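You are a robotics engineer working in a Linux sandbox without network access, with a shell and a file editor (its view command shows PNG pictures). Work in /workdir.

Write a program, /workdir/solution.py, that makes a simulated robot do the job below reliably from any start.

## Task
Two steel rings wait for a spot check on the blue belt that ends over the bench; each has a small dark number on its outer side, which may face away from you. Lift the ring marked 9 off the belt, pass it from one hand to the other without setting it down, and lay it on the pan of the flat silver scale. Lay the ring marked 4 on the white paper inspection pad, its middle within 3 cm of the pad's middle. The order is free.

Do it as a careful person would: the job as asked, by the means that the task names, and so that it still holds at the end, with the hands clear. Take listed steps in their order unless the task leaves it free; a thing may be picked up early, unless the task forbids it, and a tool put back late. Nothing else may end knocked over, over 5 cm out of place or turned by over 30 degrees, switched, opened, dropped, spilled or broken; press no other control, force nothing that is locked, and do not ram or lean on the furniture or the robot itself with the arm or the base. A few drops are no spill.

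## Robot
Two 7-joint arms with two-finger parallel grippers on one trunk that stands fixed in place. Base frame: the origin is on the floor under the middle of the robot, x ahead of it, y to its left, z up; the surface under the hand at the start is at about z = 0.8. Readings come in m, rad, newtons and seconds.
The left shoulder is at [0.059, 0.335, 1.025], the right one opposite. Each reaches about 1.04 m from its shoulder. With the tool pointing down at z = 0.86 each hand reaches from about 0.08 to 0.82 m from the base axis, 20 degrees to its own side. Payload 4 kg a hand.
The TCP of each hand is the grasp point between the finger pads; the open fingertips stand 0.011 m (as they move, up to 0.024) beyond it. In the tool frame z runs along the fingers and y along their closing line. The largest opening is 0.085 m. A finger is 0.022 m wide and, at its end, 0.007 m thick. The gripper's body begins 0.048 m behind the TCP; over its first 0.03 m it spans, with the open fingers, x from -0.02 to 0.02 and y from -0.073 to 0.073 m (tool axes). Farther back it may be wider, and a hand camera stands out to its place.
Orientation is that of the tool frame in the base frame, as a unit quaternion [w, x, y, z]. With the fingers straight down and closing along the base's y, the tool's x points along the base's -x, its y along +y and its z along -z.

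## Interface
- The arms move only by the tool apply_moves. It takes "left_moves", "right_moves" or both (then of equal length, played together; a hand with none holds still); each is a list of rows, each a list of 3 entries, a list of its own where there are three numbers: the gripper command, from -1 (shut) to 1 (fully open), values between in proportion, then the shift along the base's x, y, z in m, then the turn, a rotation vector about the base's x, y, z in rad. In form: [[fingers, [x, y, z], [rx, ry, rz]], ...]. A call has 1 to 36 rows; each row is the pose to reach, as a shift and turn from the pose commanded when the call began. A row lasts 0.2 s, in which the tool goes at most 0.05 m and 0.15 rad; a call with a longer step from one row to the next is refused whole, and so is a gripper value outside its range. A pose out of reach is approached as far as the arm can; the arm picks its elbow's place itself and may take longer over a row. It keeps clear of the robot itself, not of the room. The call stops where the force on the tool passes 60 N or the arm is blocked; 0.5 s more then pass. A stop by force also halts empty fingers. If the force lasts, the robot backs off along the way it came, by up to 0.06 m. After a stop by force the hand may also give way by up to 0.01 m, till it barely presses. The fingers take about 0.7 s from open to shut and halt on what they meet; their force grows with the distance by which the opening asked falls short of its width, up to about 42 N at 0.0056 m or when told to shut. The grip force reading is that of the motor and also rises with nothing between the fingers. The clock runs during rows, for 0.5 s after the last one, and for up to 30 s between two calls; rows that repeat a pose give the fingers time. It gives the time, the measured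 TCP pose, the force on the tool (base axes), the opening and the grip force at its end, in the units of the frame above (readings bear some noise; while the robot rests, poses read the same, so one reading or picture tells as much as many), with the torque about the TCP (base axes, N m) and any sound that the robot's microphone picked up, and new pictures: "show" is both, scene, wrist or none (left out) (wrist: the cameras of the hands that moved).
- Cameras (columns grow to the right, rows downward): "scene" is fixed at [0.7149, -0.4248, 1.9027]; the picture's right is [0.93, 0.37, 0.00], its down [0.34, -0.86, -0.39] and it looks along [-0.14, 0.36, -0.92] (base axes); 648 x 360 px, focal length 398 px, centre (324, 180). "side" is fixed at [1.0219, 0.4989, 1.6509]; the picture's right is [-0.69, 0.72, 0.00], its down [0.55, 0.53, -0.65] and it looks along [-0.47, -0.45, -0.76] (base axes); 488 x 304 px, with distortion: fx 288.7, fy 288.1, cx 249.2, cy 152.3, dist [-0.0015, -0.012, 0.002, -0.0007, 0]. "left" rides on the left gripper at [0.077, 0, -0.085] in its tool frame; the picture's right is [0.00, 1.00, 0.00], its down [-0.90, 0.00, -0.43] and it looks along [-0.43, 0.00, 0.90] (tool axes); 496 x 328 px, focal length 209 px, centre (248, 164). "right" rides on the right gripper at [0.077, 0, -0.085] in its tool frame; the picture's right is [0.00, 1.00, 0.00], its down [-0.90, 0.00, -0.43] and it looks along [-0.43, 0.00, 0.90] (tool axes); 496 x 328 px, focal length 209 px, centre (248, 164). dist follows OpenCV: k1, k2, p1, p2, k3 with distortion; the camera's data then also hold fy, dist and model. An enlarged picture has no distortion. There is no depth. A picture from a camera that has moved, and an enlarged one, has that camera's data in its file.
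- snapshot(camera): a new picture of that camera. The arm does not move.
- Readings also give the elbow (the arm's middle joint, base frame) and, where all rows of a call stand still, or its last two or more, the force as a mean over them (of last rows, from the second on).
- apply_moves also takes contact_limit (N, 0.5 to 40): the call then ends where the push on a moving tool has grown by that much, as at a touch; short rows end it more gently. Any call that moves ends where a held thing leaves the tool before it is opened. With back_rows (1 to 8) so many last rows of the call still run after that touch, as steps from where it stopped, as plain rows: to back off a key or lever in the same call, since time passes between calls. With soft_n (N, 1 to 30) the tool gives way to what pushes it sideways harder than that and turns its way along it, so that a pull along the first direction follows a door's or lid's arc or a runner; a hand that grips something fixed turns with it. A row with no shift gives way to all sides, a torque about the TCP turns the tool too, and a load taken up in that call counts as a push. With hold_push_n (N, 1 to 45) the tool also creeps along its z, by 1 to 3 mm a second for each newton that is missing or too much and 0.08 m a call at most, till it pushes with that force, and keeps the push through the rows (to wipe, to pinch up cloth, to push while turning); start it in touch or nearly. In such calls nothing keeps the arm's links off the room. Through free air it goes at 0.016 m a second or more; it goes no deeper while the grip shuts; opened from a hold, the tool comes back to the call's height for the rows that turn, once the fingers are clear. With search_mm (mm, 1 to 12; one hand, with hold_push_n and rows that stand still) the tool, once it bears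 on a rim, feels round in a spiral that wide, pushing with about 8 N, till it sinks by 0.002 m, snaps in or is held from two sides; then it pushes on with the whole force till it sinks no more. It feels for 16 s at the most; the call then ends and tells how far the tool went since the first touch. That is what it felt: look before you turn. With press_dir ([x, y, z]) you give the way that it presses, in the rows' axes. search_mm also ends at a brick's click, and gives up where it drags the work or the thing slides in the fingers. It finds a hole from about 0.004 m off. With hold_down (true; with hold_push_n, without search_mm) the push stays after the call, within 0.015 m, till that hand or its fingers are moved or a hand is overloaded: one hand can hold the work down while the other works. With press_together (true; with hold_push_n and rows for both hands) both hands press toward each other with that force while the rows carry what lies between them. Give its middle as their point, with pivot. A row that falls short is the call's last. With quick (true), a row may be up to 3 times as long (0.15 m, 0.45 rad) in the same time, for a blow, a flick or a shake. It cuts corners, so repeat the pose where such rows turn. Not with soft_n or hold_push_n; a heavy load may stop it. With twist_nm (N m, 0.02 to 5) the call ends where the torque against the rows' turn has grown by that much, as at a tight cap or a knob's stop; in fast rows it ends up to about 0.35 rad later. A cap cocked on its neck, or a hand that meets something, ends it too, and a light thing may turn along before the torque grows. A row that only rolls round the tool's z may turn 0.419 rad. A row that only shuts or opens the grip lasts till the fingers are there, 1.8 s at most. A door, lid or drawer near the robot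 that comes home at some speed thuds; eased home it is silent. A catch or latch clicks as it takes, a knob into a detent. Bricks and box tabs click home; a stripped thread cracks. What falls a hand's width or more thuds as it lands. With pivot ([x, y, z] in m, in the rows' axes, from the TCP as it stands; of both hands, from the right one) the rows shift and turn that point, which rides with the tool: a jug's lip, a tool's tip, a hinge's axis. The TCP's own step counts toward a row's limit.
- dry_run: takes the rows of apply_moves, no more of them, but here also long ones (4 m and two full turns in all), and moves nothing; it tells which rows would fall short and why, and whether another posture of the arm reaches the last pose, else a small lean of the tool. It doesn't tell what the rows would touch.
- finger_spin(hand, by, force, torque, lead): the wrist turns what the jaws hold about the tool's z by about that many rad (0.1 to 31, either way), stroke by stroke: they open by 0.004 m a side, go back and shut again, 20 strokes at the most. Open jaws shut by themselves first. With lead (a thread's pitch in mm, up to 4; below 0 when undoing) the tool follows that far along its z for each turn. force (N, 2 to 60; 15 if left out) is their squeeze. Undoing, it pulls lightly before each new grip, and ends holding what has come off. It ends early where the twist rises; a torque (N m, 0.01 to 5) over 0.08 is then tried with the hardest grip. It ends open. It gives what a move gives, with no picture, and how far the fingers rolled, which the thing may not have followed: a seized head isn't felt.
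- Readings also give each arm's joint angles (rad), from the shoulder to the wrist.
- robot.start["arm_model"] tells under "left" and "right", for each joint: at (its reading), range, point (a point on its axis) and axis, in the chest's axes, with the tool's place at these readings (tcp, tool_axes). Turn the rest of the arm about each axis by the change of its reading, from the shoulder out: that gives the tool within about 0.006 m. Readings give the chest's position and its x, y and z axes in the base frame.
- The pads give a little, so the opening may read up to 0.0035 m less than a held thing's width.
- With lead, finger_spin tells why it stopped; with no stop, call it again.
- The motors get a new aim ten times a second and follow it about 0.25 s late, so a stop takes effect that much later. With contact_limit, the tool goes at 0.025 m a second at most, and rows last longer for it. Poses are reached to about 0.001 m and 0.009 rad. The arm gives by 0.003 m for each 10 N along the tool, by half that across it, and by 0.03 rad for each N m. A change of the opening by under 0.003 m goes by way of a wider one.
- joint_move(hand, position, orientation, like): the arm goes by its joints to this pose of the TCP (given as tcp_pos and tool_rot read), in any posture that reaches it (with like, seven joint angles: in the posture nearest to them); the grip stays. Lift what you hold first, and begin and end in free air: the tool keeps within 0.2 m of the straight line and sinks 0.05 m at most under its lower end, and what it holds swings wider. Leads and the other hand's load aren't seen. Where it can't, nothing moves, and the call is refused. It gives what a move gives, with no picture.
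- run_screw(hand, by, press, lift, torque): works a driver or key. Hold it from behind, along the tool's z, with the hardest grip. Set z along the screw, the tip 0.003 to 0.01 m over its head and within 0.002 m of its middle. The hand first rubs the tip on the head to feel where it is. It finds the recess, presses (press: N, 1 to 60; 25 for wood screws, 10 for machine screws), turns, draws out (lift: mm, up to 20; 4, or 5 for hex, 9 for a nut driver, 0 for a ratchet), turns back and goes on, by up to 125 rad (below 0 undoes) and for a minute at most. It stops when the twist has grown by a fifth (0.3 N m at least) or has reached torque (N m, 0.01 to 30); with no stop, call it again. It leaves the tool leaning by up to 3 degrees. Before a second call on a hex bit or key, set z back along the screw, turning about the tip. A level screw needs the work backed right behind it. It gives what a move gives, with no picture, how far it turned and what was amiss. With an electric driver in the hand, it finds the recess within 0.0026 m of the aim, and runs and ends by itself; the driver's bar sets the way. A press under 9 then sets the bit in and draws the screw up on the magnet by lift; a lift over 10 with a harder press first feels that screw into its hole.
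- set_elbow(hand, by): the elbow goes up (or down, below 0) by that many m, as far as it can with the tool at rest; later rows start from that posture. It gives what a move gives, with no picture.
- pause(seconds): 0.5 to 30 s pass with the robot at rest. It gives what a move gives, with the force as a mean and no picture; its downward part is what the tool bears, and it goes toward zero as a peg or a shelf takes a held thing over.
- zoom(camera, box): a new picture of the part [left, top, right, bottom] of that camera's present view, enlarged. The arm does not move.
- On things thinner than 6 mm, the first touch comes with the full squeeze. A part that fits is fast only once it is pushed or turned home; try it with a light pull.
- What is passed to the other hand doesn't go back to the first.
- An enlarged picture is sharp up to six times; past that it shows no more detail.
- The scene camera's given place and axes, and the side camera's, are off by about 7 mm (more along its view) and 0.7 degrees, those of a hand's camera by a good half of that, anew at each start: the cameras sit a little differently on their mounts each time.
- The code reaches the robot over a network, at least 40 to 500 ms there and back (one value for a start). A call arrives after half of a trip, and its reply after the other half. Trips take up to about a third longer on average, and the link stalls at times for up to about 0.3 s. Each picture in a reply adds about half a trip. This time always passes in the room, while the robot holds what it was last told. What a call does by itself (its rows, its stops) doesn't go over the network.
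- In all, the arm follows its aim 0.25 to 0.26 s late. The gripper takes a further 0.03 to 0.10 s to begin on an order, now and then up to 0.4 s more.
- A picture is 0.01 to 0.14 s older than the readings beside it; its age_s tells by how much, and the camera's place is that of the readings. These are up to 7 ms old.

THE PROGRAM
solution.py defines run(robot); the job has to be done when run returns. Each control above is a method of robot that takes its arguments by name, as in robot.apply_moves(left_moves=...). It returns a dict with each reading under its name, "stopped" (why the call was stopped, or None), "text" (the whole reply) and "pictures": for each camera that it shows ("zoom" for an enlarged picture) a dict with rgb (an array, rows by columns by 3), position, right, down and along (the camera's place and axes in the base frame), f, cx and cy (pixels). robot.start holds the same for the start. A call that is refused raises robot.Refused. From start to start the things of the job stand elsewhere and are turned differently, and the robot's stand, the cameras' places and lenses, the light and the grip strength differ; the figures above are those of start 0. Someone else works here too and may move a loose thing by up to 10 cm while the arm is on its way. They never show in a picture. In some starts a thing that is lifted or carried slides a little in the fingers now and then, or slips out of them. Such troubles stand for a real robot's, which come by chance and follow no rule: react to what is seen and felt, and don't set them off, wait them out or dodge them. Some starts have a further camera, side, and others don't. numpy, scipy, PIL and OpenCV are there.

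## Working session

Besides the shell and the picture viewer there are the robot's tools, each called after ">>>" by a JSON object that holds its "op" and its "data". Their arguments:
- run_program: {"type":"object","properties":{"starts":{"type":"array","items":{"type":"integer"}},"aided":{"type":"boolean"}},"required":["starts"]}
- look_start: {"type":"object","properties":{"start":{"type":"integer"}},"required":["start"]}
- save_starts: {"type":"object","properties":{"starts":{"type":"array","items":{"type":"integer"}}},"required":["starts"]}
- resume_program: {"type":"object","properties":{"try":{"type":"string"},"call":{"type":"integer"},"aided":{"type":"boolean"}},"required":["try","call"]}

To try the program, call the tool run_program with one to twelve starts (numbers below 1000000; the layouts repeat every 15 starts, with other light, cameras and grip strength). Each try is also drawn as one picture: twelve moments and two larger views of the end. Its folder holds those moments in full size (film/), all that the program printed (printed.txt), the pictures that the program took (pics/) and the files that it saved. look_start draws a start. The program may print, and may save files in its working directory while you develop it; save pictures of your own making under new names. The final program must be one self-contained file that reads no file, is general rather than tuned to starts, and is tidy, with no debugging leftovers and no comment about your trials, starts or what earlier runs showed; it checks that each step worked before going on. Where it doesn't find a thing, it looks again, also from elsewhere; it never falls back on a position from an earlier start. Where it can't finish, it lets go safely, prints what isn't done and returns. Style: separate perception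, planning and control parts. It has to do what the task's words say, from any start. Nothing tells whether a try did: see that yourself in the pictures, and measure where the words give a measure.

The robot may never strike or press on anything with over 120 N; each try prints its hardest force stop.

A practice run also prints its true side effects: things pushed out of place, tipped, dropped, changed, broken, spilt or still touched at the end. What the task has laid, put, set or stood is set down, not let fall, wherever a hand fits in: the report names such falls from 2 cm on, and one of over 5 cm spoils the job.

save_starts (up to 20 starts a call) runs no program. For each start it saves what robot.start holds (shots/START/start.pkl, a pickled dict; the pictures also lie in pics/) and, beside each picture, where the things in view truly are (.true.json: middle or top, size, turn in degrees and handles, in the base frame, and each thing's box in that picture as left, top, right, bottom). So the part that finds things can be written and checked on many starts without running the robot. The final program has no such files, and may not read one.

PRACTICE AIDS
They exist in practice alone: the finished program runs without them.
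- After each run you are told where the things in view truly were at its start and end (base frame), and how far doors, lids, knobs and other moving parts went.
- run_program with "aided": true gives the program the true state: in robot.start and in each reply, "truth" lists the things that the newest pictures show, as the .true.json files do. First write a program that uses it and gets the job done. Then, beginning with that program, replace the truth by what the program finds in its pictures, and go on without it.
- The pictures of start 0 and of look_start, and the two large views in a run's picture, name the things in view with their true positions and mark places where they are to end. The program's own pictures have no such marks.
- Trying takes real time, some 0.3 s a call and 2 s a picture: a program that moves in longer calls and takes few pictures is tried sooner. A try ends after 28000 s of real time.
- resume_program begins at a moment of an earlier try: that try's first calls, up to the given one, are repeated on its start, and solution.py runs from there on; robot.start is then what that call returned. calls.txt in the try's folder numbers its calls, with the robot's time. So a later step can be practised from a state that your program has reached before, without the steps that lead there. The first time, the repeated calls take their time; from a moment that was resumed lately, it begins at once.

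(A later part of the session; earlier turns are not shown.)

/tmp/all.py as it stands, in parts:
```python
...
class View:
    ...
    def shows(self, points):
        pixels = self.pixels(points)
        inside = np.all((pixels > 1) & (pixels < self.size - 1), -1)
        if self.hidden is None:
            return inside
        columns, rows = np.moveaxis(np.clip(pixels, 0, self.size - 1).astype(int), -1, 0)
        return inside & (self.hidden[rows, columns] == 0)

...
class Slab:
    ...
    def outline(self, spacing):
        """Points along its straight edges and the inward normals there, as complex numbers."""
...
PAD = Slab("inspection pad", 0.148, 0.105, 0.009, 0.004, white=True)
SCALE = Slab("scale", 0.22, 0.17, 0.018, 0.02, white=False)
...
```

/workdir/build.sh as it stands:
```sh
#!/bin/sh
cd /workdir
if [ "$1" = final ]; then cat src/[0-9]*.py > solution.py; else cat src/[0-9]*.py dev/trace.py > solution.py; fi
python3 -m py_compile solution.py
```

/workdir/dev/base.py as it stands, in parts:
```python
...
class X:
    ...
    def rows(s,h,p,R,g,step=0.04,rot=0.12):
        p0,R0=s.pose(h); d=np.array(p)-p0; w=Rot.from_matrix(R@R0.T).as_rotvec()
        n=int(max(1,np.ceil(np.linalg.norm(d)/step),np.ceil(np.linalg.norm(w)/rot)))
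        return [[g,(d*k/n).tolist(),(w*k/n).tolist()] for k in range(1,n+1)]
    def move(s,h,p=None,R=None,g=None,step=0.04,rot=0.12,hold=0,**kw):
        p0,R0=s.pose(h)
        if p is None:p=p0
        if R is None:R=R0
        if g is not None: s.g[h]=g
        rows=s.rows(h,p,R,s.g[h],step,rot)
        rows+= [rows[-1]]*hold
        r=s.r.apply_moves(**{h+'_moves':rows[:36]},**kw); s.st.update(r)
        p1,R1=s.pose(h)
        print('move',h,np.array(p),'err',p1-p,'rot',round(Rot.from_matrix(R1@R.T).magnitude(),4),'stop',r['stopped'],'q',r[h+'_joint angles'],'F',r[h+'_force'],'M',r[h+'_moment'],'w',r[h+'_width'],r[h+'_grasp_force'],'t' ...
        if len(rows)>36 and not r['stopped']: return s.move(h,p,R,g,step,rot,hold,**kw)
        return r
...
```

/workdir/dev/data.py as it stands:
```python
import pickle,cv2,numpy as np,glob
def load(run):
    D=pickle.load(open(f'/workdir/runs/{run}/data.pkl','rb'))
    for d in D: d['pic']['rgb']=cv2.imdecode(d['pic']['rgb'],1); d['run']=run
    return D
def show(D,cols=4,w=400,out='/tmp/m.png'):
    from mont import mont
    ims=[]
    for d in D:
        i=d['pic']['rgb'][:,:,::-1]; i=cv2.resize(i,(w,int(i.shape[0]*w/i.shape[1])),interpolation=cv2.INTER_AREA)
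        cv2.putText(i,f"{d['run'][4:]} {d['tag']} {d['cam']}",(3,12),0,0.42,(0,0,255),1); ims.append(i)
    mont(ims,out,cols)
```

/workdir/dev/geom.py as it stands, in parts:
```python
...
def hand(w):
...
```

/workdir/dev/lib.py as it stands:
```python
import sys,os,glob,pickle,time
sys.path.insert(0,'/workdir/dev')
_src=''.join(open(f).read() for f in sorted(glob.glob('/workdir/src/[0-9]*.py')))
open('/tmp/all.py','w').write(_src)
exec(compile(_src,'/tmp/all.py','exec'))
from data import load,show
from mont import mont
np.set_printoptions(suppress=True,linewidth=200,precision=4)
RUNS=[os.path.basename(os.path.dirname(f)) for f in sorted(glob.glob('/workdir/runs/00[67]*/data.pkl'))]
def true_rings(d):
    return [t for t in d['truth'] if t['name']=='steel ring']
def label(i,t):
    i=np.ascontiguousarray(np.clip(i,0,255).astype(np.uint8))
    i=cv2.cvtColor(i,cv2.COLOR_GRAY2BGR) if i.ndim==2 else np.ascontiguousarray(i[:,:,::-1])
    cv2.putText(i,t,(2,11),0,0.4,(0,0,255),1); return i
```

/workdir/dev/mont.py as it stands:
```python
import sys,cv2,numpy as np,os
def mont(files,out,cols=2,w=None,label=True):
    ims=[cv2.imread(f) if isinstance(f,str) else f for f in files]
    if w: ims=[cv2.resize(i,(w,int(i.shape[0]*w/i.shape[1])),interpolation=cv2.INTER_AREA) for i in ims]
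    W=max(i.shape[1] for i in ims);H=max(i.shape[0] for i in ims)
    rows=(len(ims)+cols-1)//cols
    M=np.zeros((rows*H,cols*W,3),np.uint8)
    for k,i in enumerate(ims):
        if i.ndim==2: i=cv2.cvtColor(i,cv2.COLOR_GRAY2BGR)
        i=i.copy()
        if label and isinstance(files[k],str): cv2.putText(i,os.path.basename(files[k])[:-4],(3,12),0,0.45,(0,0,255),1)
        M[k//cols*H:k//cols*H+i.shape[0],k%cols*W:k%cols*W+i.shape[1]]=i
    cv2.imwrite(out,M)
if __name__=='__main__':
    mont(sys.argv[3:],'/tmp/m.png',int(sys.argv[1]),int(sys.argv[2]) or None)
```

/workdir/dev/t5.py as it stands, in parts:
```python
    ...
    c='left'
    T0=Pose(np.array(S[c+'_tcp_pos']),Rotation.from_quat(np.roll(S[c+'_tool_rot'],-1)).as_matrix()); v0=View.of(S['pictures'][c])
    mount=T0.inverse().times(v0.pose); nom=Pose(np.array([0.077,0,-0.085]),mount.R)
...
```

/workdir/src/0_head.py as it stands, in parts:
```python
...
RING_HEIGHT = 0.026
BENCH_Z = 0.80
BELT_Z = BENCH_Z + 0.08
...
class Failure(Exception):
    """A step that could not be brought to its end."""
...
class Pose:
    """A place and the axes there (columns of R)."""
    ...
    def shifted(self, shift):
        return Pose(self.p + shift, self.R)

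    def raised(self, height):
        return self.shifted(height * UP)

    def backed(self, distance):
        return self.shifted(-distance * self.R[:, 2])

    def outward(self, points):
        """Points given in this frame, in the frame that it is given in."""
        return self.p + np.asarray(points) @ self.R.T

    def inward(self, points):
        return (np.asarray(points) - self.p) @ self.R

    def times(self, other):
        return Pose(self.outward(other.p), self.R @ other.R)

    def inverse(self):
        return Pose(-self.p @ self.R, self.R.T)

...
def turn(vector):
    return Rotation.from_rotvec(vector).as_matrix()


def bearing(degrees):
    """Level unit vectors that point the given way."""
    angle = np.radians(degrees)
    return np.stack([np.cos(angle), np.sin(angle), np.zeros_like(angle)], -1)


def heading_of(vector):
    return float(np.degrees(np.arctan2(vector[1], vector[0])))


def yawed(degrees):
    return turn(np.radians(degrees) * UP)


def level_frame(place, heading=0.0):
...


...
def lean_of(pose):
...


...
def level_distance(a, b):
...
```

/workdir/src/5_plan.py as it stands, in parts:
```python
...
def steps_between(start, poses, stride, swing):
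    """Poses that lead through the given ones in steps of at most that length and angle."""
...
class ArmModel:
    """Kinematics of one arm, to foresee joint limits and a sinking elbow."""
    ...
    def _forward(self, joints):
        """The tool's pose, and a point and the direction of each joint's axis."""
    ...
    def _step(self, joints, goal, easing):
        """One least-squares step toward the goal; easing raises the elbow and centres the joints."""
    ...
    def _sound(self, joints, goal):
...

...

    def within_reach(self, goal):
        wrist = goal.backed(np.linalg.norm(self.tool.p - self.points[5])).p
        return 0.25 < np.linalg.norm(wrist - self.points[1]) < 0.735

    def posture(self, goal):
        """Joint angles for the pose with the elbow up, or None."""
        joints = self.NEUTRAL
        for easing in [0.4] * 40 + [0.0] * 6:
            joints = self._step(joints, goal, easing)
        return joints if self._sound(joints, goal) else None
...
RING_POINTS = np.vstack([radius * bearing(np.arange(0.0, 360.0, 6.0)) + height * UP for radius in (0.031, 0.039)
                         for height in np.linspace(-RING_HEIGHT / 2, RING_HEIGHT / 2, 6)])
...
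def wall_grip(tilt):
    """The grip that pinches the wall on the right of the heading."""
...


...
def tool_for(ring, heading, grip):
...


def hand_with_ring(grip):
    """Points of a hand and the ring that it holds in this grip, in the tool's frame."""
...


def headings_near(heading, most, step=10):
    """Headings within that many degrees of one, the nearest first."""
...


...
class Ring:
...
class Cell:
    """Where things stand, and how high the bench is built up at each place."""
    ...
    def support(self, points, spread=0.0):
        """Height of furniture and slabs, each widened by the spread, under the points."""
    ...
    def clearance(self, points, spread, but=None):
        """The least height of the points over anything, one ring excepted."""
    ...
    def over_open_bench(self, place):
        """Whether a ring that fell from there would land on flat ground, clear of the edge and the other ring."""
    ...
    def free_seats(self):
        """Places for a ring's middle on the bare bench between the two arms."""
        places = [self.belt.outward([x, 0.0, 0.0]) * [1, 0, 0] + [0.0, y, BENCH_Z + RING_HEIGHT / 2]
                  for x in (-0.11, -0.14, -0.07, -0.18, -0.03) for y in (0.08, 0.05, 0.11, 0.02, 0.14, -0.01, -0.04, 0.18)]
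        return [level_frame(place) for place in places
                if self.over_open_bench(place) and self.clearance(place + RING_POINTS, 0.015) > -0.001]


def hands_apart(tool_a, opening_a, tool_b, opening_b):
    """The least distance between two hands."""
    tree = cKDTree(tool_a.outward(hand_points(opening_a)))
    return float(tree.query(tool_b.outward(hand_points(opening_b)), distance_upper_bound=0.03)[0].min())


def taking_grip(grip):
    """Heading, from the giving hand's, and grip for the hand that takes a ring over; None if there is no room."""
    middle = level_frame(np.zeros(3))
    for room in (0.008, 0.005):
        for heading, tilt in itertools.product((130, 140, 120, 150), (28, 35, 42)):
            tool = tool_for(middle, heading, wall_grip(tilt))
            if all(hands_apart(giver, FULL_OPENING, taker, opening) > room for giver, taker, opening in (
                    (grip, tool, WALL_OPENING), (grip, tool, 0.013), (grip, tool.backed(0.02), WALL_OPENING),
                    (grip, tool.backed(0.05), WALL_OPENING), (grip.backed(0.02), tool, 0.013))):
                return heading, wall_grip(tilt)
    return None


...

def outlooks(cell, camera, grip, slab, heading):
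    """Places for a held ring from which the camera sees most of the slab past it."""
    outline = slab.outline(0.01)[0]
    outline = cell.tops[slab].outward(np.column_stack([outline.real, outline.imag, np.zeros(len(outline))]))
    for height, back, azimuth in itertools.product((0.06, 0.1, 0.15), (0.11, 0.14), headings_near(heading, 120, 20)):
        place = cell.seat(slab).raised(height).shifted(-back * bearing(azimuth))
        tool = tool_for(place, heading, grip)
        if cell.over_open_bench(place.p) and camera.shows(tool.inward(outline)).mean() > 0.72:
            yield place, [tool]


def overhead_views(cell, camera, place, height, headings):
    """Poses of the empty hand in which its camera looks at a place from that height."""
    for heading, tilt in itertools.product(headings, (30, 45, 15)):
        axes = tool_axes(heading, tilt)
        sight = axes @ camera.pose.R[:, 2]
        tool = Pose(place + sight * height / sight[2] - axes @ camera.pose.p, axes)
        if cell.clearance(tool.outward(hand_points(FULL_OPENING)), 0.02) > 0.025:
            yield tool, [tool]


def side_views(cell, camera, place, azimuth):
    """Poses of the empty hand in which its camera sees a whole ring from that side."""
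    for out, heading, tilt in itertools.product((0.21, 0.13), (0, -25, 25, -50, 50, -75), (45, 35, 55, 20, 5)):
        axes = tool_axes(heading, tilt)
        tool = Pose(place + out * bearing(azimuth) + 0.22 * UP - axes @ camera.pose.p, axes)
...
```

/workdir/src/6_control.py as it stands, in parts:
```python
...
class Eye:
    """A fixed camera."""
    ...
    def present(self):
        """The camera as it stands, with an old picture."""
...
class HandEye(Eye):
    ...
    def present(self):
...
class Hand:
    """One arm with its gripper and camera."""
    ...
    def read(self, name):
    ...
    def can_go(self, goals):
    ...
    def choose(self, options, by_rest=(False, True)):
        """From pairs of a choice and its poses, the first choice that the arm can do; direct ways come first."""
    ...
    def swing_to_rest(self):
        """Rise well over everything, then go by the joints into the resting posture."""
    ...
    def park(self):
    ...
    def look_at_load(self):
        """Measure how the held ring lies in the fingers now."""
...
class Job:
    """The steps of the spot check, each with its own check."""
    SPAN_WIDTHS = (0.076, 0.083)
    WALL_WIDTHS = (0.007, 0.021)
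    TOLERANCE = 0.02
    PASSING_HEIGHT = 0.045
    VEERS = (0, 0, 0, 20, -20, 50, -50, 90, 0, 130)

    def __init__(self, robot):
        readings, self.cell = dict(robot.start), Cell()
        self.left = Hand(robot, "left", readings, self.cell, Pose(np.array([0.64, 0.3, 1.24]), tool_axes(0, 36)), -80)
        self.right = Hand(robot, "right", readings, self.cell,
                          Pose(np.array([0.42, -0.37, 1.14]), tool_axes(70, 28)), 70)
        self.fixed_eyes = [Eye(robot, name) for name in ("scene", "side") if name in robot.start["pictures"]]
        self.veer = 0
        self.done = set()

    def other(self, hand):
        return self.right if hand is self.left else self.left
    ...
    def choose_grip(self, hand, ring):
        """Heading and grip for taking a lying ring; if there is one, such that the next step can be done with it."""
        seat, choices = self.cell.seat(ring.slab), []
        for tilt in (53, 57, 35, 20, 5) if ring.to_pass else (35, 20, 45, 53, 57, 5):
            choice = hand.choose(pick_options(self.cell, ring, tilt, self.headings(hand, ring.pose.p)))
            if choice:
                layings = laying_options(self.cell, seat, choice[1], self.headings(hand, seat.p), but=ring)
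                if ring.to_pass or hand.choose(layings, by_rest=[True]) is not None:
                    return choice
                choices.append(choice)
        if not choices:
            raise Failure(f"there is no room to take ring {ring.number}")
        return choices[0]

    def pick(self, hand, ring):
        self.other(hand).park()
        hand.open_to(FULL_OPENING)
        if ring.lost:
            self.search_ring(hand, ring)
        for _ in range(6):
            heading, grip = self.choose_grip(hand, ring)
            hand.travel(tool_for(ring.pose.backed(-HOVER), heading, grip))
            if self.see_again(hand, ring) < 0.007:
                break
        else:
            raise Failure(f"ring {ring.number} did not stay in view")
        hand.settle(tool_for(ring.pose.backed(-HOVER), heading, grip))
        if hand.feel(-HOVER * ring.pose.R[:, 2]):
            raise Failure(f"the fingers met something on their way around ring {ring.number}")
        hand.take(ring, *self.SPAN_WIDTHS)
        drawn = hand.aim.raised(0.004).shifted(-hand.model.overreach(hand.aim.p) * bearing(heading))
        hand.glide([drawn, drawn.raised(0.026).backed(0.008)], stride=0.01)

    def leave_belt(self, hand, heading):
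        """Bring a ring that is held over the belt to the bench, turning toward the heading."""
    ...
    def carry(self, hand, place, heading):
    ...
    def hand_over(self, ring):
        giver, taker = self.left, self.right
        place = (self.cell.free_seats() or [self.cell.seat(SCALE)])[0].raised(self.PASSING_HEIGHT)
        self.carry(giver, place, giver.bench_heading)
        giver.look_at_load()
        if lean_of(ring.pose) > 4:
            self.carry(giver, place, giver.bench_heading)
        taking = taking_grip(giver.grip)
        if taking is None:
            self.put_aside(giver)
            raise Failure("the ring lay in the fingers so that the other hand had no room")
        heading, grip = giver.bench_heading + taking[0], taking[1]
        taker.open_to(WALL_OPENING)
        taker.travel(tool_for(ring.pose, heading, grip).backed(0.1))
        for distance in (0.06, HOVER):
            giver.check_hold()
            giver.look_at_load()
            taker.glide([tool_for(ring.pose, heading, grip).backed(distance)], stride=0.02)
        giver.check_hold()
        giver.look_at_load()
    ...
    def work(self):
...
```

```bash
cd /workdir; python3 - <<'E'
p=open('src/5_plan.py').read()
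p=p.replace('''        places = [self.belt.outward([x, 0.0, 0.0]) * [1, 0, 0] + [0.0, y, BENCH_Z + RING_HEIGHT / 2]
                  for x in (-0.11, -0.14, -0.07, -0.18, -0.03) for y in (0.08, 0.05, 0.11, 0.02, 0.14, -0.01, -0.04, 0.18)]
''','''        places = [np.array([self.belt.p[0] + x, y, BENCH_Z + RING_HEIGHT / 2]) for x, y in itertools.product(
            (-0.11, -0.14, -0.07, -0.18, -0.03), (0.08, 0.05, 0.11, 0.02, 0.14, -0.01, -0.04, 0.18))]
''')
open('src/5_plan.py','w').write(p)
E
cd dev; cat > mock.py <<'E'
"""Kinematic stand-in for the robot, with perfect perception, to test planning."""
from lib import *
import lib, io, contextlib
L={l[0]:l for l in pickle.load(open('/workdir/dev/layouts.pkl','rb'))}
lib.camera_offset=lambda v,t:(np.zeros(3),1.0)
lib.slab_has_left=lambda *a:False
class Mock:
    class Refused(Exception): pass
    def __init__(s,n,rng,move=0.0,drop=None):
        s.start=pickle.load(open(f'/workdir/shots/{n}/start.pkl','rb')); l=L[n%15]; s.rng=rng
        s.m={k:ArmModel(s.start,k) for k in('left','right')}
        s.q={k:np.array(s.start[k+'_joint angles']) for k in s.m}; s.w={k:0.085 for k in s.m}
        s.cell=Cell(); s.cell.belt=level_frame([*l[1][:2],BELT_Z])
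        s.cell.tops={PAD:level_frame([*l[3][:2],0.809],l[4]),SCALE:level_frame([l[1][0]-0.132,l[1][1]-0.61,0.818],0)}
        s.rings=[level_frame([*r[:2],0.893]) for r in l[2]]
        if move:
            for slab in (PAD,SCALE):
                for _ in range(50):
                    t=s.cell.tops[slab].shifted(move*rng.uniform(0.3,1)*bearing(rng.uniform(0,360))); t=Pose(t.p,t.R@yawed(rng.uniform(-20,20)))
                    o=slab.outline(0.01)[0]; o=t.outward(np.c_[o.real,o.imag,0*o.real])
                    c=Cell(); c.belt=s.cell.belt; c.tops={k:v for k,v in s.cell.tops.items() if k is not slab}
                    if c.support(o).max()<0.801 and c.belt.inward(o)[:,0].min()>-0.29: s.cell.tops[slab]=t; break
            for k in (0,1):
                for _ in range(50):
                    r=s.rings[k].shifted(np.array([rng.uniform(-move,move),rng.uniform(-.03,.03),0])); b=s.cell.belt.inward(r.p)
                    if b[0]>0.04 and abs(b[1])<0.025 and r.p[0]<1.02 and abs(r.p[0]-s.rings[1-k].p[0])>0.085 and (r.p[0]<s.rings[1].p[0] if k==0 else r.p[0]>s.rings[0].p[0]): s.rings[k]=r; break
        s.hold={}; s.notes=[]; s.path=[]; s.carried=0; s.drop=drop; s.rows=0
    def pose(s,k): return s.m[k]._forward(s.q[k])[0]
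    def reply(s,stopped=None):
        r={'stopped':stopped}
        for k in s.m:
            p,pts,_=s.m[k]._forward(s.q[k])
            r.update({k+'_tcp_pos':p.p,k+'_tool_rot':np.roll(Rotation.from_matrix(p.R).as_quat(),1),k+'_joint angles':s.q[k],k+'_width':s.w[k],k+'_elbow':pts[3]})
        return r
    def land(s,i):
        p=s.rings[i].p
        for _ in range(200):
            h=s.cell.support(p+RING_POINTS[:60]*0+0.04*bearing(np.arange(0,360,6.)))
            if h.max()-h.min()<0.02 and level_distance(p,s.rings[1-i].p)>0.08: break
            p=p+0.01*bearing(s.rng.uniform(0,360))
        s.rings[i]=level_frame([*p[:2],h.max()+0.013])
    def apply_moves(s,left_moves=None,right_moves=None,contact_limit=None):
        k='left' if left_moves else 'right'; rows=left_moves or right_moves; p0=s.pose(k); s.rows+=len(rows)
        want=(rows[0][0]+1)/2*0.085
        if want>0.005:
            if k in s.hold:
                i=s.hold.pop(k)[0]
                if not s.hold: s.land(i)
            s.w[k]=want
        elif s.w[k]>0.005 and k not in s.hold:
            i=int(np.argmin([np.linalg.norm(r.p-p0.p) for r in s.rings]))
            if np.linalg.norm(s.rings[i].p-p0.p)<0.05: s.hold[k]=(i,p0.inverse().times(s.rings[i])); s.w[k]=0.08 if s.w[k]>0.06 else 0.0135
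            else: s.w[k]=0
        prev=p0
        for _,sh,rv in rows:
            goal=Pose(p0.p+sh,turn(rv)@p0.R)
            for g in steps_between(prev,[goal],0.003 if contact_limit else 0.025,0.1):
                for _ in range(3): s.q[k]=s.m[k]._step(s.q[k],g,0.0)
                if not s.m[k]._sound(s.q[k],g): s.notes.append(f'unsound {k} {g.p.round(2)}'); return s.reply('unsound')
                if k in s.hold:
                    i,rel=s.hold[k]; new=s.pose(k).times(rel); s.carried+=np.linalg.norm(new.p-s.rings[i].p); s.rings[i]=new
                    s.path.append((*new.p,level_distance(new.p,s.rings[1-i].p)))
                    if contact_limit and len(s.hold)==1 and sh[2]<0 and new.p[2]-0.013<=s.cell.support(new.p[None])[0]+0.0005: return s.reply('touch')
                    if s.drop is not None and s.carried>s.drop and len(s.hold)==1:
                        s.drop=None; s.hold.pop(k); s.w[k]=0; s.land(i); s.notes.append(f'drop {k} {s.cell.belt.inward(s.rings[i].p).round(2)}'); return s.reply('left the tool')
            prev=goal
        return s.reply()
    def joint_move(s,hand,position,orientation,like):
        if hand in s.hold: s.notes.append('SWING WITH RING')
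        elif s.rows: s.notes.append('swing '+hand)
        s.q[hand]=np.array(like); return s.reply()
    def set_elbow(s,hand,by):
        g=s.pose(hand)
        for e in [0.4]*30+[0]*6: s.q[hand]=s.m[hand]._step(s.q[hand],g,e)
        return s.reply()
class MJob(Job):
    def __init__(s,r): Job.__init__(s,r); s.r=r
    def prepare(s):
        for h in (s.right,s.left):
            s.r.q[h.side]=h.rest_joints; h.readings.update(s.r.reply()); h.aim=h.rest
    def survey_belt(s): s.cell.belt=s.r.cell.belt; s.cell.rings=[Ring(p) for p in s.r.rings]
    def search_slab(s,slab): s.cell.tops[slab]=s.r.cell.tops[slab].shifted(0.015*bearing(s.r.rng.uniform(0,360)))
    def spot_slab(s,slab,view,near=None):
        t=s.r.cell.tops[slab]; o=slab.outline(0.01)[0]; share=view.shows(t.outward(np.c_[o.real,o.imag,0*o.real])).mean()
        if share<0.6: s.r.notes.append(f'{slab.name} seen {share:.2f}')
        s.cell.tops[slab]=t; return True
    def read_numbers(s): s.cell.rings[0].number,s.cell.rings[1].number=s.order
    def rings_in_view(s,eye,near,reach,known,wanted): return [p for p in s.r.rings if all(level_distance(p.p,k.p)>0.03 for k in known)][:1]
    def see_again(s,hand,ring): ring.pose=s.r.rings[s.cell.rings.index(ring)]; return 0
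Hand.look_at_load=lambda s:None
Eye.look=lambda s:s.present()
def trial(n,seed,move=0.0,drop=None,order=(4,9)):
    r=Mock(n,np.random.default_rng(seed),move,drop); j=MJob(r); j.order=order; out=io.StringIO(); t=time.time()
    with contextlib.redirect_stdout(out):
        try: j.work(); j.left.park(); j.right.park()
        except Failure as e: print('STOP',e)
    P=np.array(r.path)
    print(n,seed,'OK ' if j.done=={4,9} else 'FAIL',f'carried {r.carried:.2f} rows {r.rows} edge {P[:,0].min()-r.cell.belt.p[0]+0.29:.2f} zmax {P[:,2].max():.2f} apart {P[:,3].min():.2f} {time.time()-t:.0f}s',r.notes[:6],out.getvalue().replace('\n',' ')[:300],flush=True)
    return r,j
if __name__=='__main__':
    mode=sys.argv[1]; a,b=map(int,sys.argv[2:4])
    for k in range(a,b):
        rng=np.random.default_rng(k+1000)
        trial(k%15,k,0.1*('m' in mode),rng.uniform(0,2.2) if 'd' in mode else None,(9,4) if 'o' in mode else (4,9))
E
(python3 mock.py n 0 8 > /tmp/a.txt 2>&1 &  python3 mock.py n 8 15 > /tmp/b.txt 2>&1; wait); cat /tmp/a.txt /tmp/b.txt
```

```text
0 0 OK  carried 2.02 rows 355 edge 0.09 zmax 0.94 apart 0.11 4s [] 
1 1 OK  carried 2.03 rows 348 edge 0.15 zmax 0.94 apart 0.11 4s [] 
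2 2 OK  carried 1.99 rows 324 edge 0.13 zmax 0.94 apart 0.10 3s [] 
3 3 OK  carried 1.87 rows 333 edge 0.14 zmax 0.94 apart 0.11 4s [] 
4 4 OK  carried 1.98 rows 344 edge 0.11 zmax 0.94 apart 0.10 4s [] 
5 5 OK  carried 2.26 rows 364 edge 0.13 zmax 0.94 apart 0.09 4s [] 
6 6 OK  carried 1.99 rows 344 edge 0.11 zmax 0.94 apart 0.11 4s [] 
7 7 OK  carried 1.93 rows 331 edge 0.12 zmax 0.94 apart 0.10 3s [] 
8 8 OK  carried 1.86 rows 332 edge 0.12 zmax 0.94 apart 0.10 4s [] 
9 9 OK  carried 2.35 rows 378 edge 0.13 zmax 0.94 apart 0.10 4s [] 
10 10 OK  carried 1.88 rows 325 edge 0.14 zmax 0.94 apart 0.10 3s [] 
11 11 OK  carried 1.87 rows 342 edge 0.12 zmax 0.94 apart 0.10 4s [] 
12 12 OK  carried 2.19 rows 360 edge 0.15 zmax 0.94 apart 0.10 4s [] 
13 13 OK  carried 2.35 rows 361 edge 0.11 zmax 0.94 apart 0.09 4s [] 
14 14 OK  carried 1.85 rows 342 edge 0.12 zmax 0.95 apart 0.10 4s [] 
```

```bash
cd /workdir/dev; export OMP_NUM_THREADS=1 OPENBLAS_NUM_THREADS=1; (python3 mock.py m 0 90 > /tmp/a.txt 2>&1 &  python3 mock.py d 0 90 > /tmp/b.txt 2>&1; wait); grep -v '\[\] $' /tmp/a.txt | cut -c1-330; echo; awk '{print $11}' /tmp/a.txt | sort | uniq -c | tr '\n' ' '; echo; grep -v -E "\['drop [a-z]+ \[[^]]*\]'\] Ring .: the ring slipped out of the [a-z]+ hand. $" /tmp/b.txt | grep -v '\[\] $' | cut -c1-400
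```

```text
2 2 OK  carried 2.44 rows 341 edge 0.12 zmax 1.23 apart 0.10 5s ['SWING WITH RING'] 
1 16 OK  carried 2.40 rows 363 edge 0.15 zmax 1.00 apart 0.08 4s ['scale seen 0.55'] 
7 22 OK  carried 2.62 rows 355 edge 0.14 zmax 1.23 apart 0.11 5s ['SWING WITH RING', 'swing left'] 
9 39 OK  carried 3.47 rows 415 edge 0.09 zmax 1.23 apart 0.11 4s ['unsound left [0.41 0.08 0.87]', 'SWING WITH RING'] Ring 9: the left hand did not arrive: unsound. 
0 45 OK  carried 2.02 rows 357 edge 0.10 zmax 0.94 apart 0.09 4s ['scale seen 0.55'] 
1 46 OK  carried 2.05 rows 347 edge 0.12 zmax 0.94 apart 0.10 4s ['scale seen 0.53'] 
3 48 OK  carried 1.83 rows 340 edge 0.10 zmax 0.94 apart 0.10 3s ['scale seen 0.53'] 
6 51 OK  carried 2.12 rows 336 edge 0.15 zmax 0.94 apart 0.09 3s ['scale seen 0.56'] 
9 69 OK  carried 2.68 rows 395 edge 0.12 zmax 0.94 apart 0.09 4s ['scale seen 0.55'] 
1 76 OK  carried 1.84 rows 337 edge 0.13 zmax 0.94 apart 0.12 4s ['scale seen 0.58'] 
3 78 FAIL carried 9.08 rows 514 edge 0.11 zmax 1.23 apart 0.06 7s ['SWING WITH RING', 'SWING WITH RING', 'SWING WITH RING', 'SWING WITH RING', 'SWING WITH RING', 'SWING WITH RING'] Ring 9: the left arm has no way to [ 0.34 -0.01  0.87]. Ring 9: the left arm has no way to [ 0.34 -0.01  0.87]. Ring 9: the left arm has no way to [ 
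13 88 OK  carried 2.18 rows 359 edge 0.13 zmax 0.94 apart 0.08 4s ['unsound left [0.44 0.18 0.83]', 'unsound left [0.44 0.18 0.83]', 'unsound left [0.44 0.18 0.83]'] 

     70 0.94       2 0.95       2 0.96       1 0.97       1 0.98       6 0.99       2 1.00       1 1.01       1 1.02       4 1.23 
10 10 OK  carried 1.98 rows 399 edge 0.14 zmax 0.94 apart 0.10 5s ['drop left [-0.06  0.02 -0.07]', 'swing left'] Ring 4: the ring slipped out of the left hand. 
5 20 OK  carried 3.09 rows 504 edge 0.12 zmax 1.23 apart 0.09 5s ['drop left [-0.07  0.01 -0.07]', 'swing left', 'SWING WITH RING'] Ring 9: the ring slipped out of the left hand. Ring 9: the ring lay in the fingers so that the other hand had no room. 
8 23 OK  carried 1.91 rows 384 edge 0.12 zmax 0.94 apart 0.10 4s ['drop left [ 0.12 -0.    0.01]', 'swing left'] Ring 9: the ring slipped out of the left hand. 
5 50 OK  carried 2.29 rows 416 edge 0.13 zmax 0.94 apart 0.09 4s ['drop left [ 0.12 -0.    0.01]', 'swing left'] Ring 9: the ring slipped out of the left hand. 
6 66 OK  carried 2.07 rows 401 edge 0.11 zmax 0.94 apart 0.11 4s ['drop left [ 0.09 -0.    0.01]', 'swing left'] Ring 9: the ring slipped out of the left hand. 
13 73 OK  carried 2.60 rows 455 edge 0.11 zmax 0.94 apart 0.09 7s ['drop left [-0.07 -0.11 -0.06]', 'swing left'] Ring 4: the ring slipped out of the left hand. 
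6 81 OK  carried 2.02 rows 399 edge 0.11 zmax 0.94 apart 0.11 4s ['drop left [ 0.02 -0.    0.03]', 'swing left'] Ring 9: the ring slipped out of the left hand. 
8 83 OK  carried 2.05 rows 437 edge 0.12 zmax 0.94 apart 0.10 6s ['drop left [-0.06  0.02 -0.07]'] Ring 9: the ring slipped out of the left hand. Ring 9: the ring lay in the fingers so that the other hand had no room. 
12 87 OK  carried 2.24 rows 414 edge 0.14 zmax 0.94 apart 0.10 5s ['drop left [ 0.14 -0.    0.01]', 'swing left'] Ring 9: the ring slipped out of the left hand. 
```

```bash
cd /workdir/dev; cat > p2.py <<'E'
from mock import *
_t=Hand.travel
def tr(s,*g):
    print('  travel',s.side,'ring' if s.ring else '',[(x.p.round(2).tolist(),round(heading_of(x.R[:,1])+90),round(180-lean_of(x))) for x in g],'direct' if s.can_go(g) else 'NOT DIRECT',s.read('joint angles').round(1),file=sys.stderr)
    _t(s,*g)
Hand.travel=tr
mode=sys.argv[1]
for k in map(int,sys.argv[2:]):
    rng=np.random.default_rng(k+1000)
    r,j=trial(k%15,k,0.1*('m' in mode),rng.uniform(0,2.2) if 'd' in mode else None,(9,4) if 'o' in mode else (4,9))
    print(r.cell.belt.p,r.cell.tops[PAD].p,r.cell.tops[SCALE].p,flush=True)
E
python3 p2.py m 2 22 2>&1 | cut -c1-200; python3 p2.py d 20 23 2>&1 | cut -c1-200 | grep -B3 -A2 "NOT"
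```

```text
  travel left  [([0.61, 0.28, 0.93], 0, 35)] direct [ 0.1  0.2  0.   1.2  0.   1.1 -0.1]
  travel left ring [([0.45, 0.29, 0.94], -10, 35)] direct [ 0.2  0.4  0.1  2.   0.2  0.2 -0.3]
  travel left ring [([0.35, 0.15, 0.98], -10, 35)] direct [-0.6  0.1 -0.7  2.4  0.   0.   0.1]
  travel left ring [([0.48, 0.14, 0.86], 0, 35)] direct [-0.4 -0.2 -1.   2.4  0.3  0.3 -0.7]
  travel left  [([0.43, 0.14, 0.98], 0, 30)] direct [-2.  -0.5 -2.4  2.3  0.2 -0.  -0.8]
  travel left  [([0.83, 0.28, 0.93], 10, 53)] direct [-1.8 -0.2 -2.3  2.1  0.3  0.5 -0.8]
  travel left ring [([0.66, 0.29, 0.94], -21, 53), ([0.45, 0.29, 0.94], -70, 53)] NOT DIRECT [-2.7 -0.8 -2.7  1.5  0.   0.  -0.4]
  travel left ring [([0.37, 0.16, 0.9], -80, 53), ([0.41, 0.02, 0.87], -80, 53)] direct [-1.1  0.6 -0.7  2.1 -0.7  0.8  2.2]
  travel right  [([0.4, -0.04, 0.97], 50, 28)] direct [-1.1  0.1 -0.6  1.5 -0.4  1.5  1.7]
  travel left  [([0.64, 0.3, 1.24], 0, 36)] direct [-1.   0.7 -1.3  2.2 -0.5  0.4  1.7]
  travel right ring [([0.38, -0.45, 0.91], 70, 28)] direct [ 0.4  0.5 -0.4  2.1  0.4  0.1 -0.2]
  travel right ring [([0.41, -0.36, 0.88], 70, 28)] direct [-1.3  0.5 -0.8  2.  -0.2  0.9  1.9]
  travel right  [([0.36, -0.38, 0.99], 70, 30)] direct [-1.1  0.5 -0.8  2.1 -0.2  0.7  1.7]
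  travel right  [([0.42, -0.37, 1.14], 70, 28)] direct [-1.4  0.3 -0.9  2.  -0.3  1.1  1.9]
  travel left  [([0.47, 0.18, 0.98], -80, 30)] direct [-0.5  0.3 -0.8  1.2  0.4  1.2 -0.3]
  travel left  [([0.64, 0.3, 1.24], 0, 36)] direct [-0.6  0.4 -0.8  1.8 -0.3  0.9  1.5]
2 2 OK  carried 2.44 rows 341 edge 0.12 zmax 1.23 apart 0.10 6s ['SWING WITH RING'] 
[0.522 0.29  0.88 ] [0.4795 0.1391 0.809 ] [ 0.3605 -0.3414  0.818 ]
  travel left  [([0.62, 0.36, 0.93], 0, 35)] direct [ 0.1  0.2  0.   1.2  0.   1.1 -0.1]
  travel left ring [([0.45, 0.34, 0.94], 0, 35)] direct [-0.2  0.4 -0.1  2.  -0.1  0.2  0.2]
  travel left ring [([0.39, 0.11, 0.89], 0, 35)] NOT DIRECT [-0.3  0.1 -0.3  2.4 -0.2  0.   0.3]
  travel left ring [([0.48, 0.17, 0.86], -30, 35)] direct [ 0.8  0.3 -0.1  2.4  1.4  0.5 -2.3]
  travel left  [([0.45, 0.2, 0.98], -40, 30)] direct [-0.1  0.4 -0.5  2.3  2.9  0.2 -2.6]
  travel left  [([0.8, 0.33, 0.93], 0, 53)] NOT DIRECT [-0.7  0.2 -0.9  2.2  2.8 -0.5 -2.4]
  travel left ring [([0.66, 0.34, 0.94], -21, 53), ([0.45, 0.34, 0.94], -70, 53)] direct [ 0.   0.7  0.   1.7  0.  -0.2 -0. ]
  travel left ring [([0.37, 0.18, 0.9], -80, 53), ([0.41, 0.02, 0.87], -80, 53)] direct [-1.3  0.8 -0.9  2.  -0.4  0.8  2. ]
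  travel right  [([0.4, -0.04, 0.97], 50, 28)] direct [-1.1  0.1 -0.6  1.5 -0.4  1.5  1.7]
  travel left  [([0.64, 0.3, 1.24], 0, 36)] direct [-1.   0.8 -1.4  2.2 -0.3  0.3  1.5]
  travel right ring [([0.45, -0.46, 0.91], 70, 28)] direct [ 0.4  0.5 -0.4  2.1  0.4  0.1 -0.2]
  travel right ring [([0.48, -0.37, 0.88], 70, 28)] direct [-1.1  0.6 -0.7  1.8 -0.2  0.9  1.8]
  travel right  [([0.44, -0.4, 0.99], 70, 30)] direct [-0.9  0.6 -0.7  1.9 -0.2  0.8  1.7]
  travel right  [([0.42, -0.37, 1.14], 70, 28)] direct [-1.1  0.4 -0.7  1.8 -0.3  1.1  1.8]
  travel left  [([0.48, 0.21, 0.98], -80, 30)] direct [-0.5  0.3 -0.8  1.2  0.4  1.2 -0.3]
  travel left  [([0.64, 0.3, 1.24], 0, 36)] direct [-0.6  0.4 -0.8  1.8 -0.3  0.9  1.5]
7 22 OK  carried 2.62 rows 355 edge 0.14 zmax 1.23 apart 0.11 6s ['SWING WITH RING', 'swing left'] 
[0.522 0.34  0.88 ] [0.4854 0.1668 0.809 ] [ 0.4366 -0.3466  0.818 ]
  travel left  [([0.92, 0.31, 0.93], 0, 53)] direct [ 0.2  0.2 -0.4  2.  -0.5  0.6  1.2]
  travel left ring [([0.66, 0.29, 0.94], -21, 53), ([0.45, 0.29, 0.94], -70, 53)] direct [ 0.2  0.9  0.3  1.2 -1.   0.2  0.8]
  travel left  [([0.46, 0.37, 0.96], -80, 45)] direct [-1.4  0.9 -1.4  2.  -0.1  0.6  1.4]
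  travel left  [([0.45, 0.3, 0.85], 30, 35)] NOT DIRECT [-1.   0.6 -0.6  1.8 -0.5  1.2  2.1]
  travel left ring [([0.41, 0.08, 0.87], -80, 35)] NOT DIRECT [ 0.7  0.4  0.3  2.4  1.7  0.4 -2.6]
  travel left ring [([0.41, 0.08, 0.85], -80, 35)] direct [-0.2  0.5 -0.5  2.2 -1.   0.4  2.1]
  travel left  [([0.41, 0.08, 0.85], -90, 53)] direct [-0.1  0.4 -0.4  2.2 -0.9  0.6  1.9]
--
  travel left ring [([0.5, 0.29, 0.94], -70, 53)] direct [ 0.2  0.5  0.1  2.1 -0.1 -0.4  0. ]
  travel left ring [([0.54, 0.09, 0.9], -80, 53), ([0.46, -0.04, 0.87], -80, 53)] direct [-1.   0.7 -0.7  1.9  2.4 -0.8 -1. ]
  travel right  [([0.45, -0.1, 0.97], 50, 28)] direct [-1.1  0.1 -0.6  1.5 -0.4  1.5  1.7]
  travel left  [([0.64, 0.3, 1.24], 0, 36)] NOT DIRECT [-0.6  0.6 -0.9  2.1  2.2 -0.5 -1.1]
  travel right ring [([0.44, -0.45, 0.91], 70, 28)] direct [ 0.1  0.5 -0.5  2.1  0.1  0.2  0.3]
  travel right ring [([0.49, -0.34, 0.88], 70, 28)] direct [-1.1  0.5 -0.6  1.8 -0.2  0.9  1.9]
```

```bash
cd /workdir; python3 - <<'E'
p=open('src/5_plan.py').read()
a=p.index('def outlooks('); b=p.index('def overhead_views(')
p=p[:a]+'''def outlooks(cell, camera, grip, slab, heading):
    """Places for a held ring from which the camera sees most of the slab past it."""
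    outline = slab.outline(0.01)[0]
    outline = cell.tops[slab].outward(np.column_stack([outline.real, outline.imag, np.zeros(len(outline))]))
    rated = []
    for height, back, azimuth in itertools.product((0.06, 0.1), (0.11, 0.14), headings_near(heading, 120, 20)):
        place = cell.seat(slab).raised(height).shifted(-back * bearing(azimuth))
        if cell.over_open_bench(place.p):
            in_view = camera.shows(tool_for(place, heading, grip).inward(outline)).mean()
            rated.append((min(in_view, 0.8) - 2 * height - back, place))
    for _, place in sorted(rated, key=lambda item: -item[0]):
        yield place, [tool_for(place, heading, grip)]


def passing_options(cell, grip, headings, taker):
    """Places and headings for holding a ring out such that the arm of this model can take it over."""
    for heading, seat in itertools.product(headings, cell.free_seats()):
        place = seat.raised(PASSING_HEIGHT)
        tool = tool_for(place, heading, grip)
        taking = tool_for(place, heading + TAKING_TURNS[0], wall_grip(TAKING_TILTS[0]))
        if cell.clearance(tool.outward(hand_with_ring(grip)), 0.02) > 0.01 and taker.within_reach(taking):
            yield (place, heading), [tool]


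'''+p[b:]
p=p.replace("itertools.product((130, 140, 120, 150), (28, 35, 42))","itertools.product(TAKING_TURNS, TAKING_TILTS)")
p=p.replace('''def hands_apart(''','''PASSING_HEIGHT = 0.045
TAKING_TURNS = (130, 140, 120, 150)
TAKING_TILTS = (28, 35, 42)


def hands_apart(''')
p=p.replace('''    def within_reach(self, goal):
        wrist = goal.backed(np.linalg.norm(self.tool.p - self.points[5])).p
        return 0.25 < np.linalg.norm(wrist - self.points[1]) < 0.735
''','''    def within_reach(self, goal):
        wrist = goal.backed(np.linalg.norm(self.tool.p - self.points[5])).p
        return 0.265 < np.linalg.norm(wrist - self.points[1]) < 0.735

    @staticmethod
    def twisted(joints):
        """Whether shoulder, upper arm or forearm has rolled far over."""
        return np.abs(joints[[0, 2, 4]]).max() > 1.6
''')
open('src/5_plan.py','w').write(p)

c=open('src/6_control.py').read()
c=c.replace('''    PASSING_HEIGHT = 0.045
''','')
c=c.replace('''        place = (self.cell.free_seats() or [self.cell.seat(SCALE)])[0].raised(self.PASSING_HEIGHT)
        self.carry(giver, place, giver.bench_heading)
        giver.look_at_load()
        if lean_of(ring.pose) > 4:
            self.carry(giver, place, giver.bench_heading)
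''','''        self.leave_belt(giver, giver.bench_heading)
        headings = headings_near(giver.bench_heading + self.veer / 5, 20)
        choice = giver.choose(passing_options(self.cell, giver.grip, headings, taker.model))
        if choice is None:
            raise Failure("there is no room to pass it on")
        place, heading = choice
        self.carry(giver, place, heading)
        giver.look_at_load()
        if lean_of(ring.pose) > 4:
            self.carry(giver, place, heading)
''')
c=c.replace("heading, grip = giver.bench_heading + taking[0], taking[1]","heading, grip = heading + taking[0], taking[1]")
c=c.replace('''        for _ in range(6):
            heading, grip = self.choose_grip(hand, ring)
''','''        for _ in range(6):
            if hand.model.twisted(hand.read("joint angles")):
                hand.swing_to_rest()
            heading, grip = self.choose_grip(hand, ring)
''')
c=c.replace("(35, 20, 45, 53, 57, 5)","(25, 35, 15, 45, 53, 57, 5)")
open('src/6_control.py','w').write(c)
E
./build.sh; cd dev; export OMP_NUM_THREADS=1 OPENBLAS_NUM_THREADS=1; (python3 mock.py m 0 80 > /tmp/a.txt 2>&1 &  (python3 mock.py n 0 15; python3 mock.py d 0 60) > /tmp/b.txt 2>&1; wait); grep -v '\[\] $' /tmp/a.txt | cut -c1-330; echo; awk '{print $11}' /tmp/a.txt | sort | uniq -c | tr '\n' ' '; echo; grep -v -E "\['drop [a-z]+ \[[^]]*\]'(, 'swing left')?\] Ring .: the ring slipped out of the [a-z]+ hand. $" /tmp/b.txt | grep -v '\[\] $' | cut -c1-400
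```

```text
1 16 OK  carried 2.43 rows 366 edge 0.13 zmax 1.00 apart 0.08 4s ['scale seen 0.55'] 
0 45 OK  carried 1.99 rows 355 edge 0.11 zmax 0.94 apart 0.09 4s ['scale seen 0.53'] 
3 48 OK  carried 1.84 rows 340 edge 0.10 zmax 0.94 apart 0.10 4s ['scale seen 0.53'] 
9 69 OK  carried 2.68 rows 395 edge 0.12 zmax 0.94 apart 0.09 4s ['scale seen 0.53'] 
3 78 OK  carried 2.00 rows 344 edge 0.11 zmax 0.95 apart 0.07 4s ['unsound left [ 0.34 -0.02  0.88]', 'unsound left [ 0.34 -0.02  0.88]', 'unsound left [ 0.34 -0.02  0.88]'] Ring 9: the left hand did not arrive: unsound. 

     58 0.94       9 0.95       2 0.97       1 0.98       6 0.99       3 1.00       1 1.02 
5 20 OK  carried 2.45 rows 492 edge 0.13 zmax 0.94 apart 0.09 6s ['drop left [-0.07  0.01 -0.07]', 'swing left'] Ring 9: the ring slipped out of the left hand. Ring 9: the ring lay in the fingers so that the other hand had no room. 
```

```bash
cd /workdir; ./build.sh
cat > dev/judge.py <<'E'
import sys,glob,os,re
for d in sorted(glob.glob('/workdir/runs/%s_*'%sys.argv[1])):
    t=open(d+'/trace.txt').read() if os.path.exists(d+'/trace.txt') else ''
    print('==',os.path.basename(d),'|',open(d+'/printed.txt').read().replace('Ring 9 was passed from hand to hand and laid on the scale.\n','9ok ').replace('Ring 4 was laid on the inspection pad.','4ok').replace('\n',' ')[:700])
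    g=re.findall(r'GRIP (\w)\w+ (\[.*\]) tilt([\d.]+) roll([-\d.]+)',t); last=None; out=[]
    for s,p,a,b in g:
        v=(s,*[round(float(x)/2)*2 for x in p.strip('[]').split()],round(float(a)/2)*2)
        if v!=last: out.append(f"{s}{[round(float(x)) for x in p.strip('[]').split()]}t{float(a):.0f}".replace(' ',''))
        last=v
    if t: print('    ',' '.join(out),'| searches',t.count('>> search_ring'),t.count('>> search_slab')-2,'digits',t.count('read_digit'),'nofit',len(re.findall(r'fit_ring.*-> None',t)))
E
```

```text
(no output)
```

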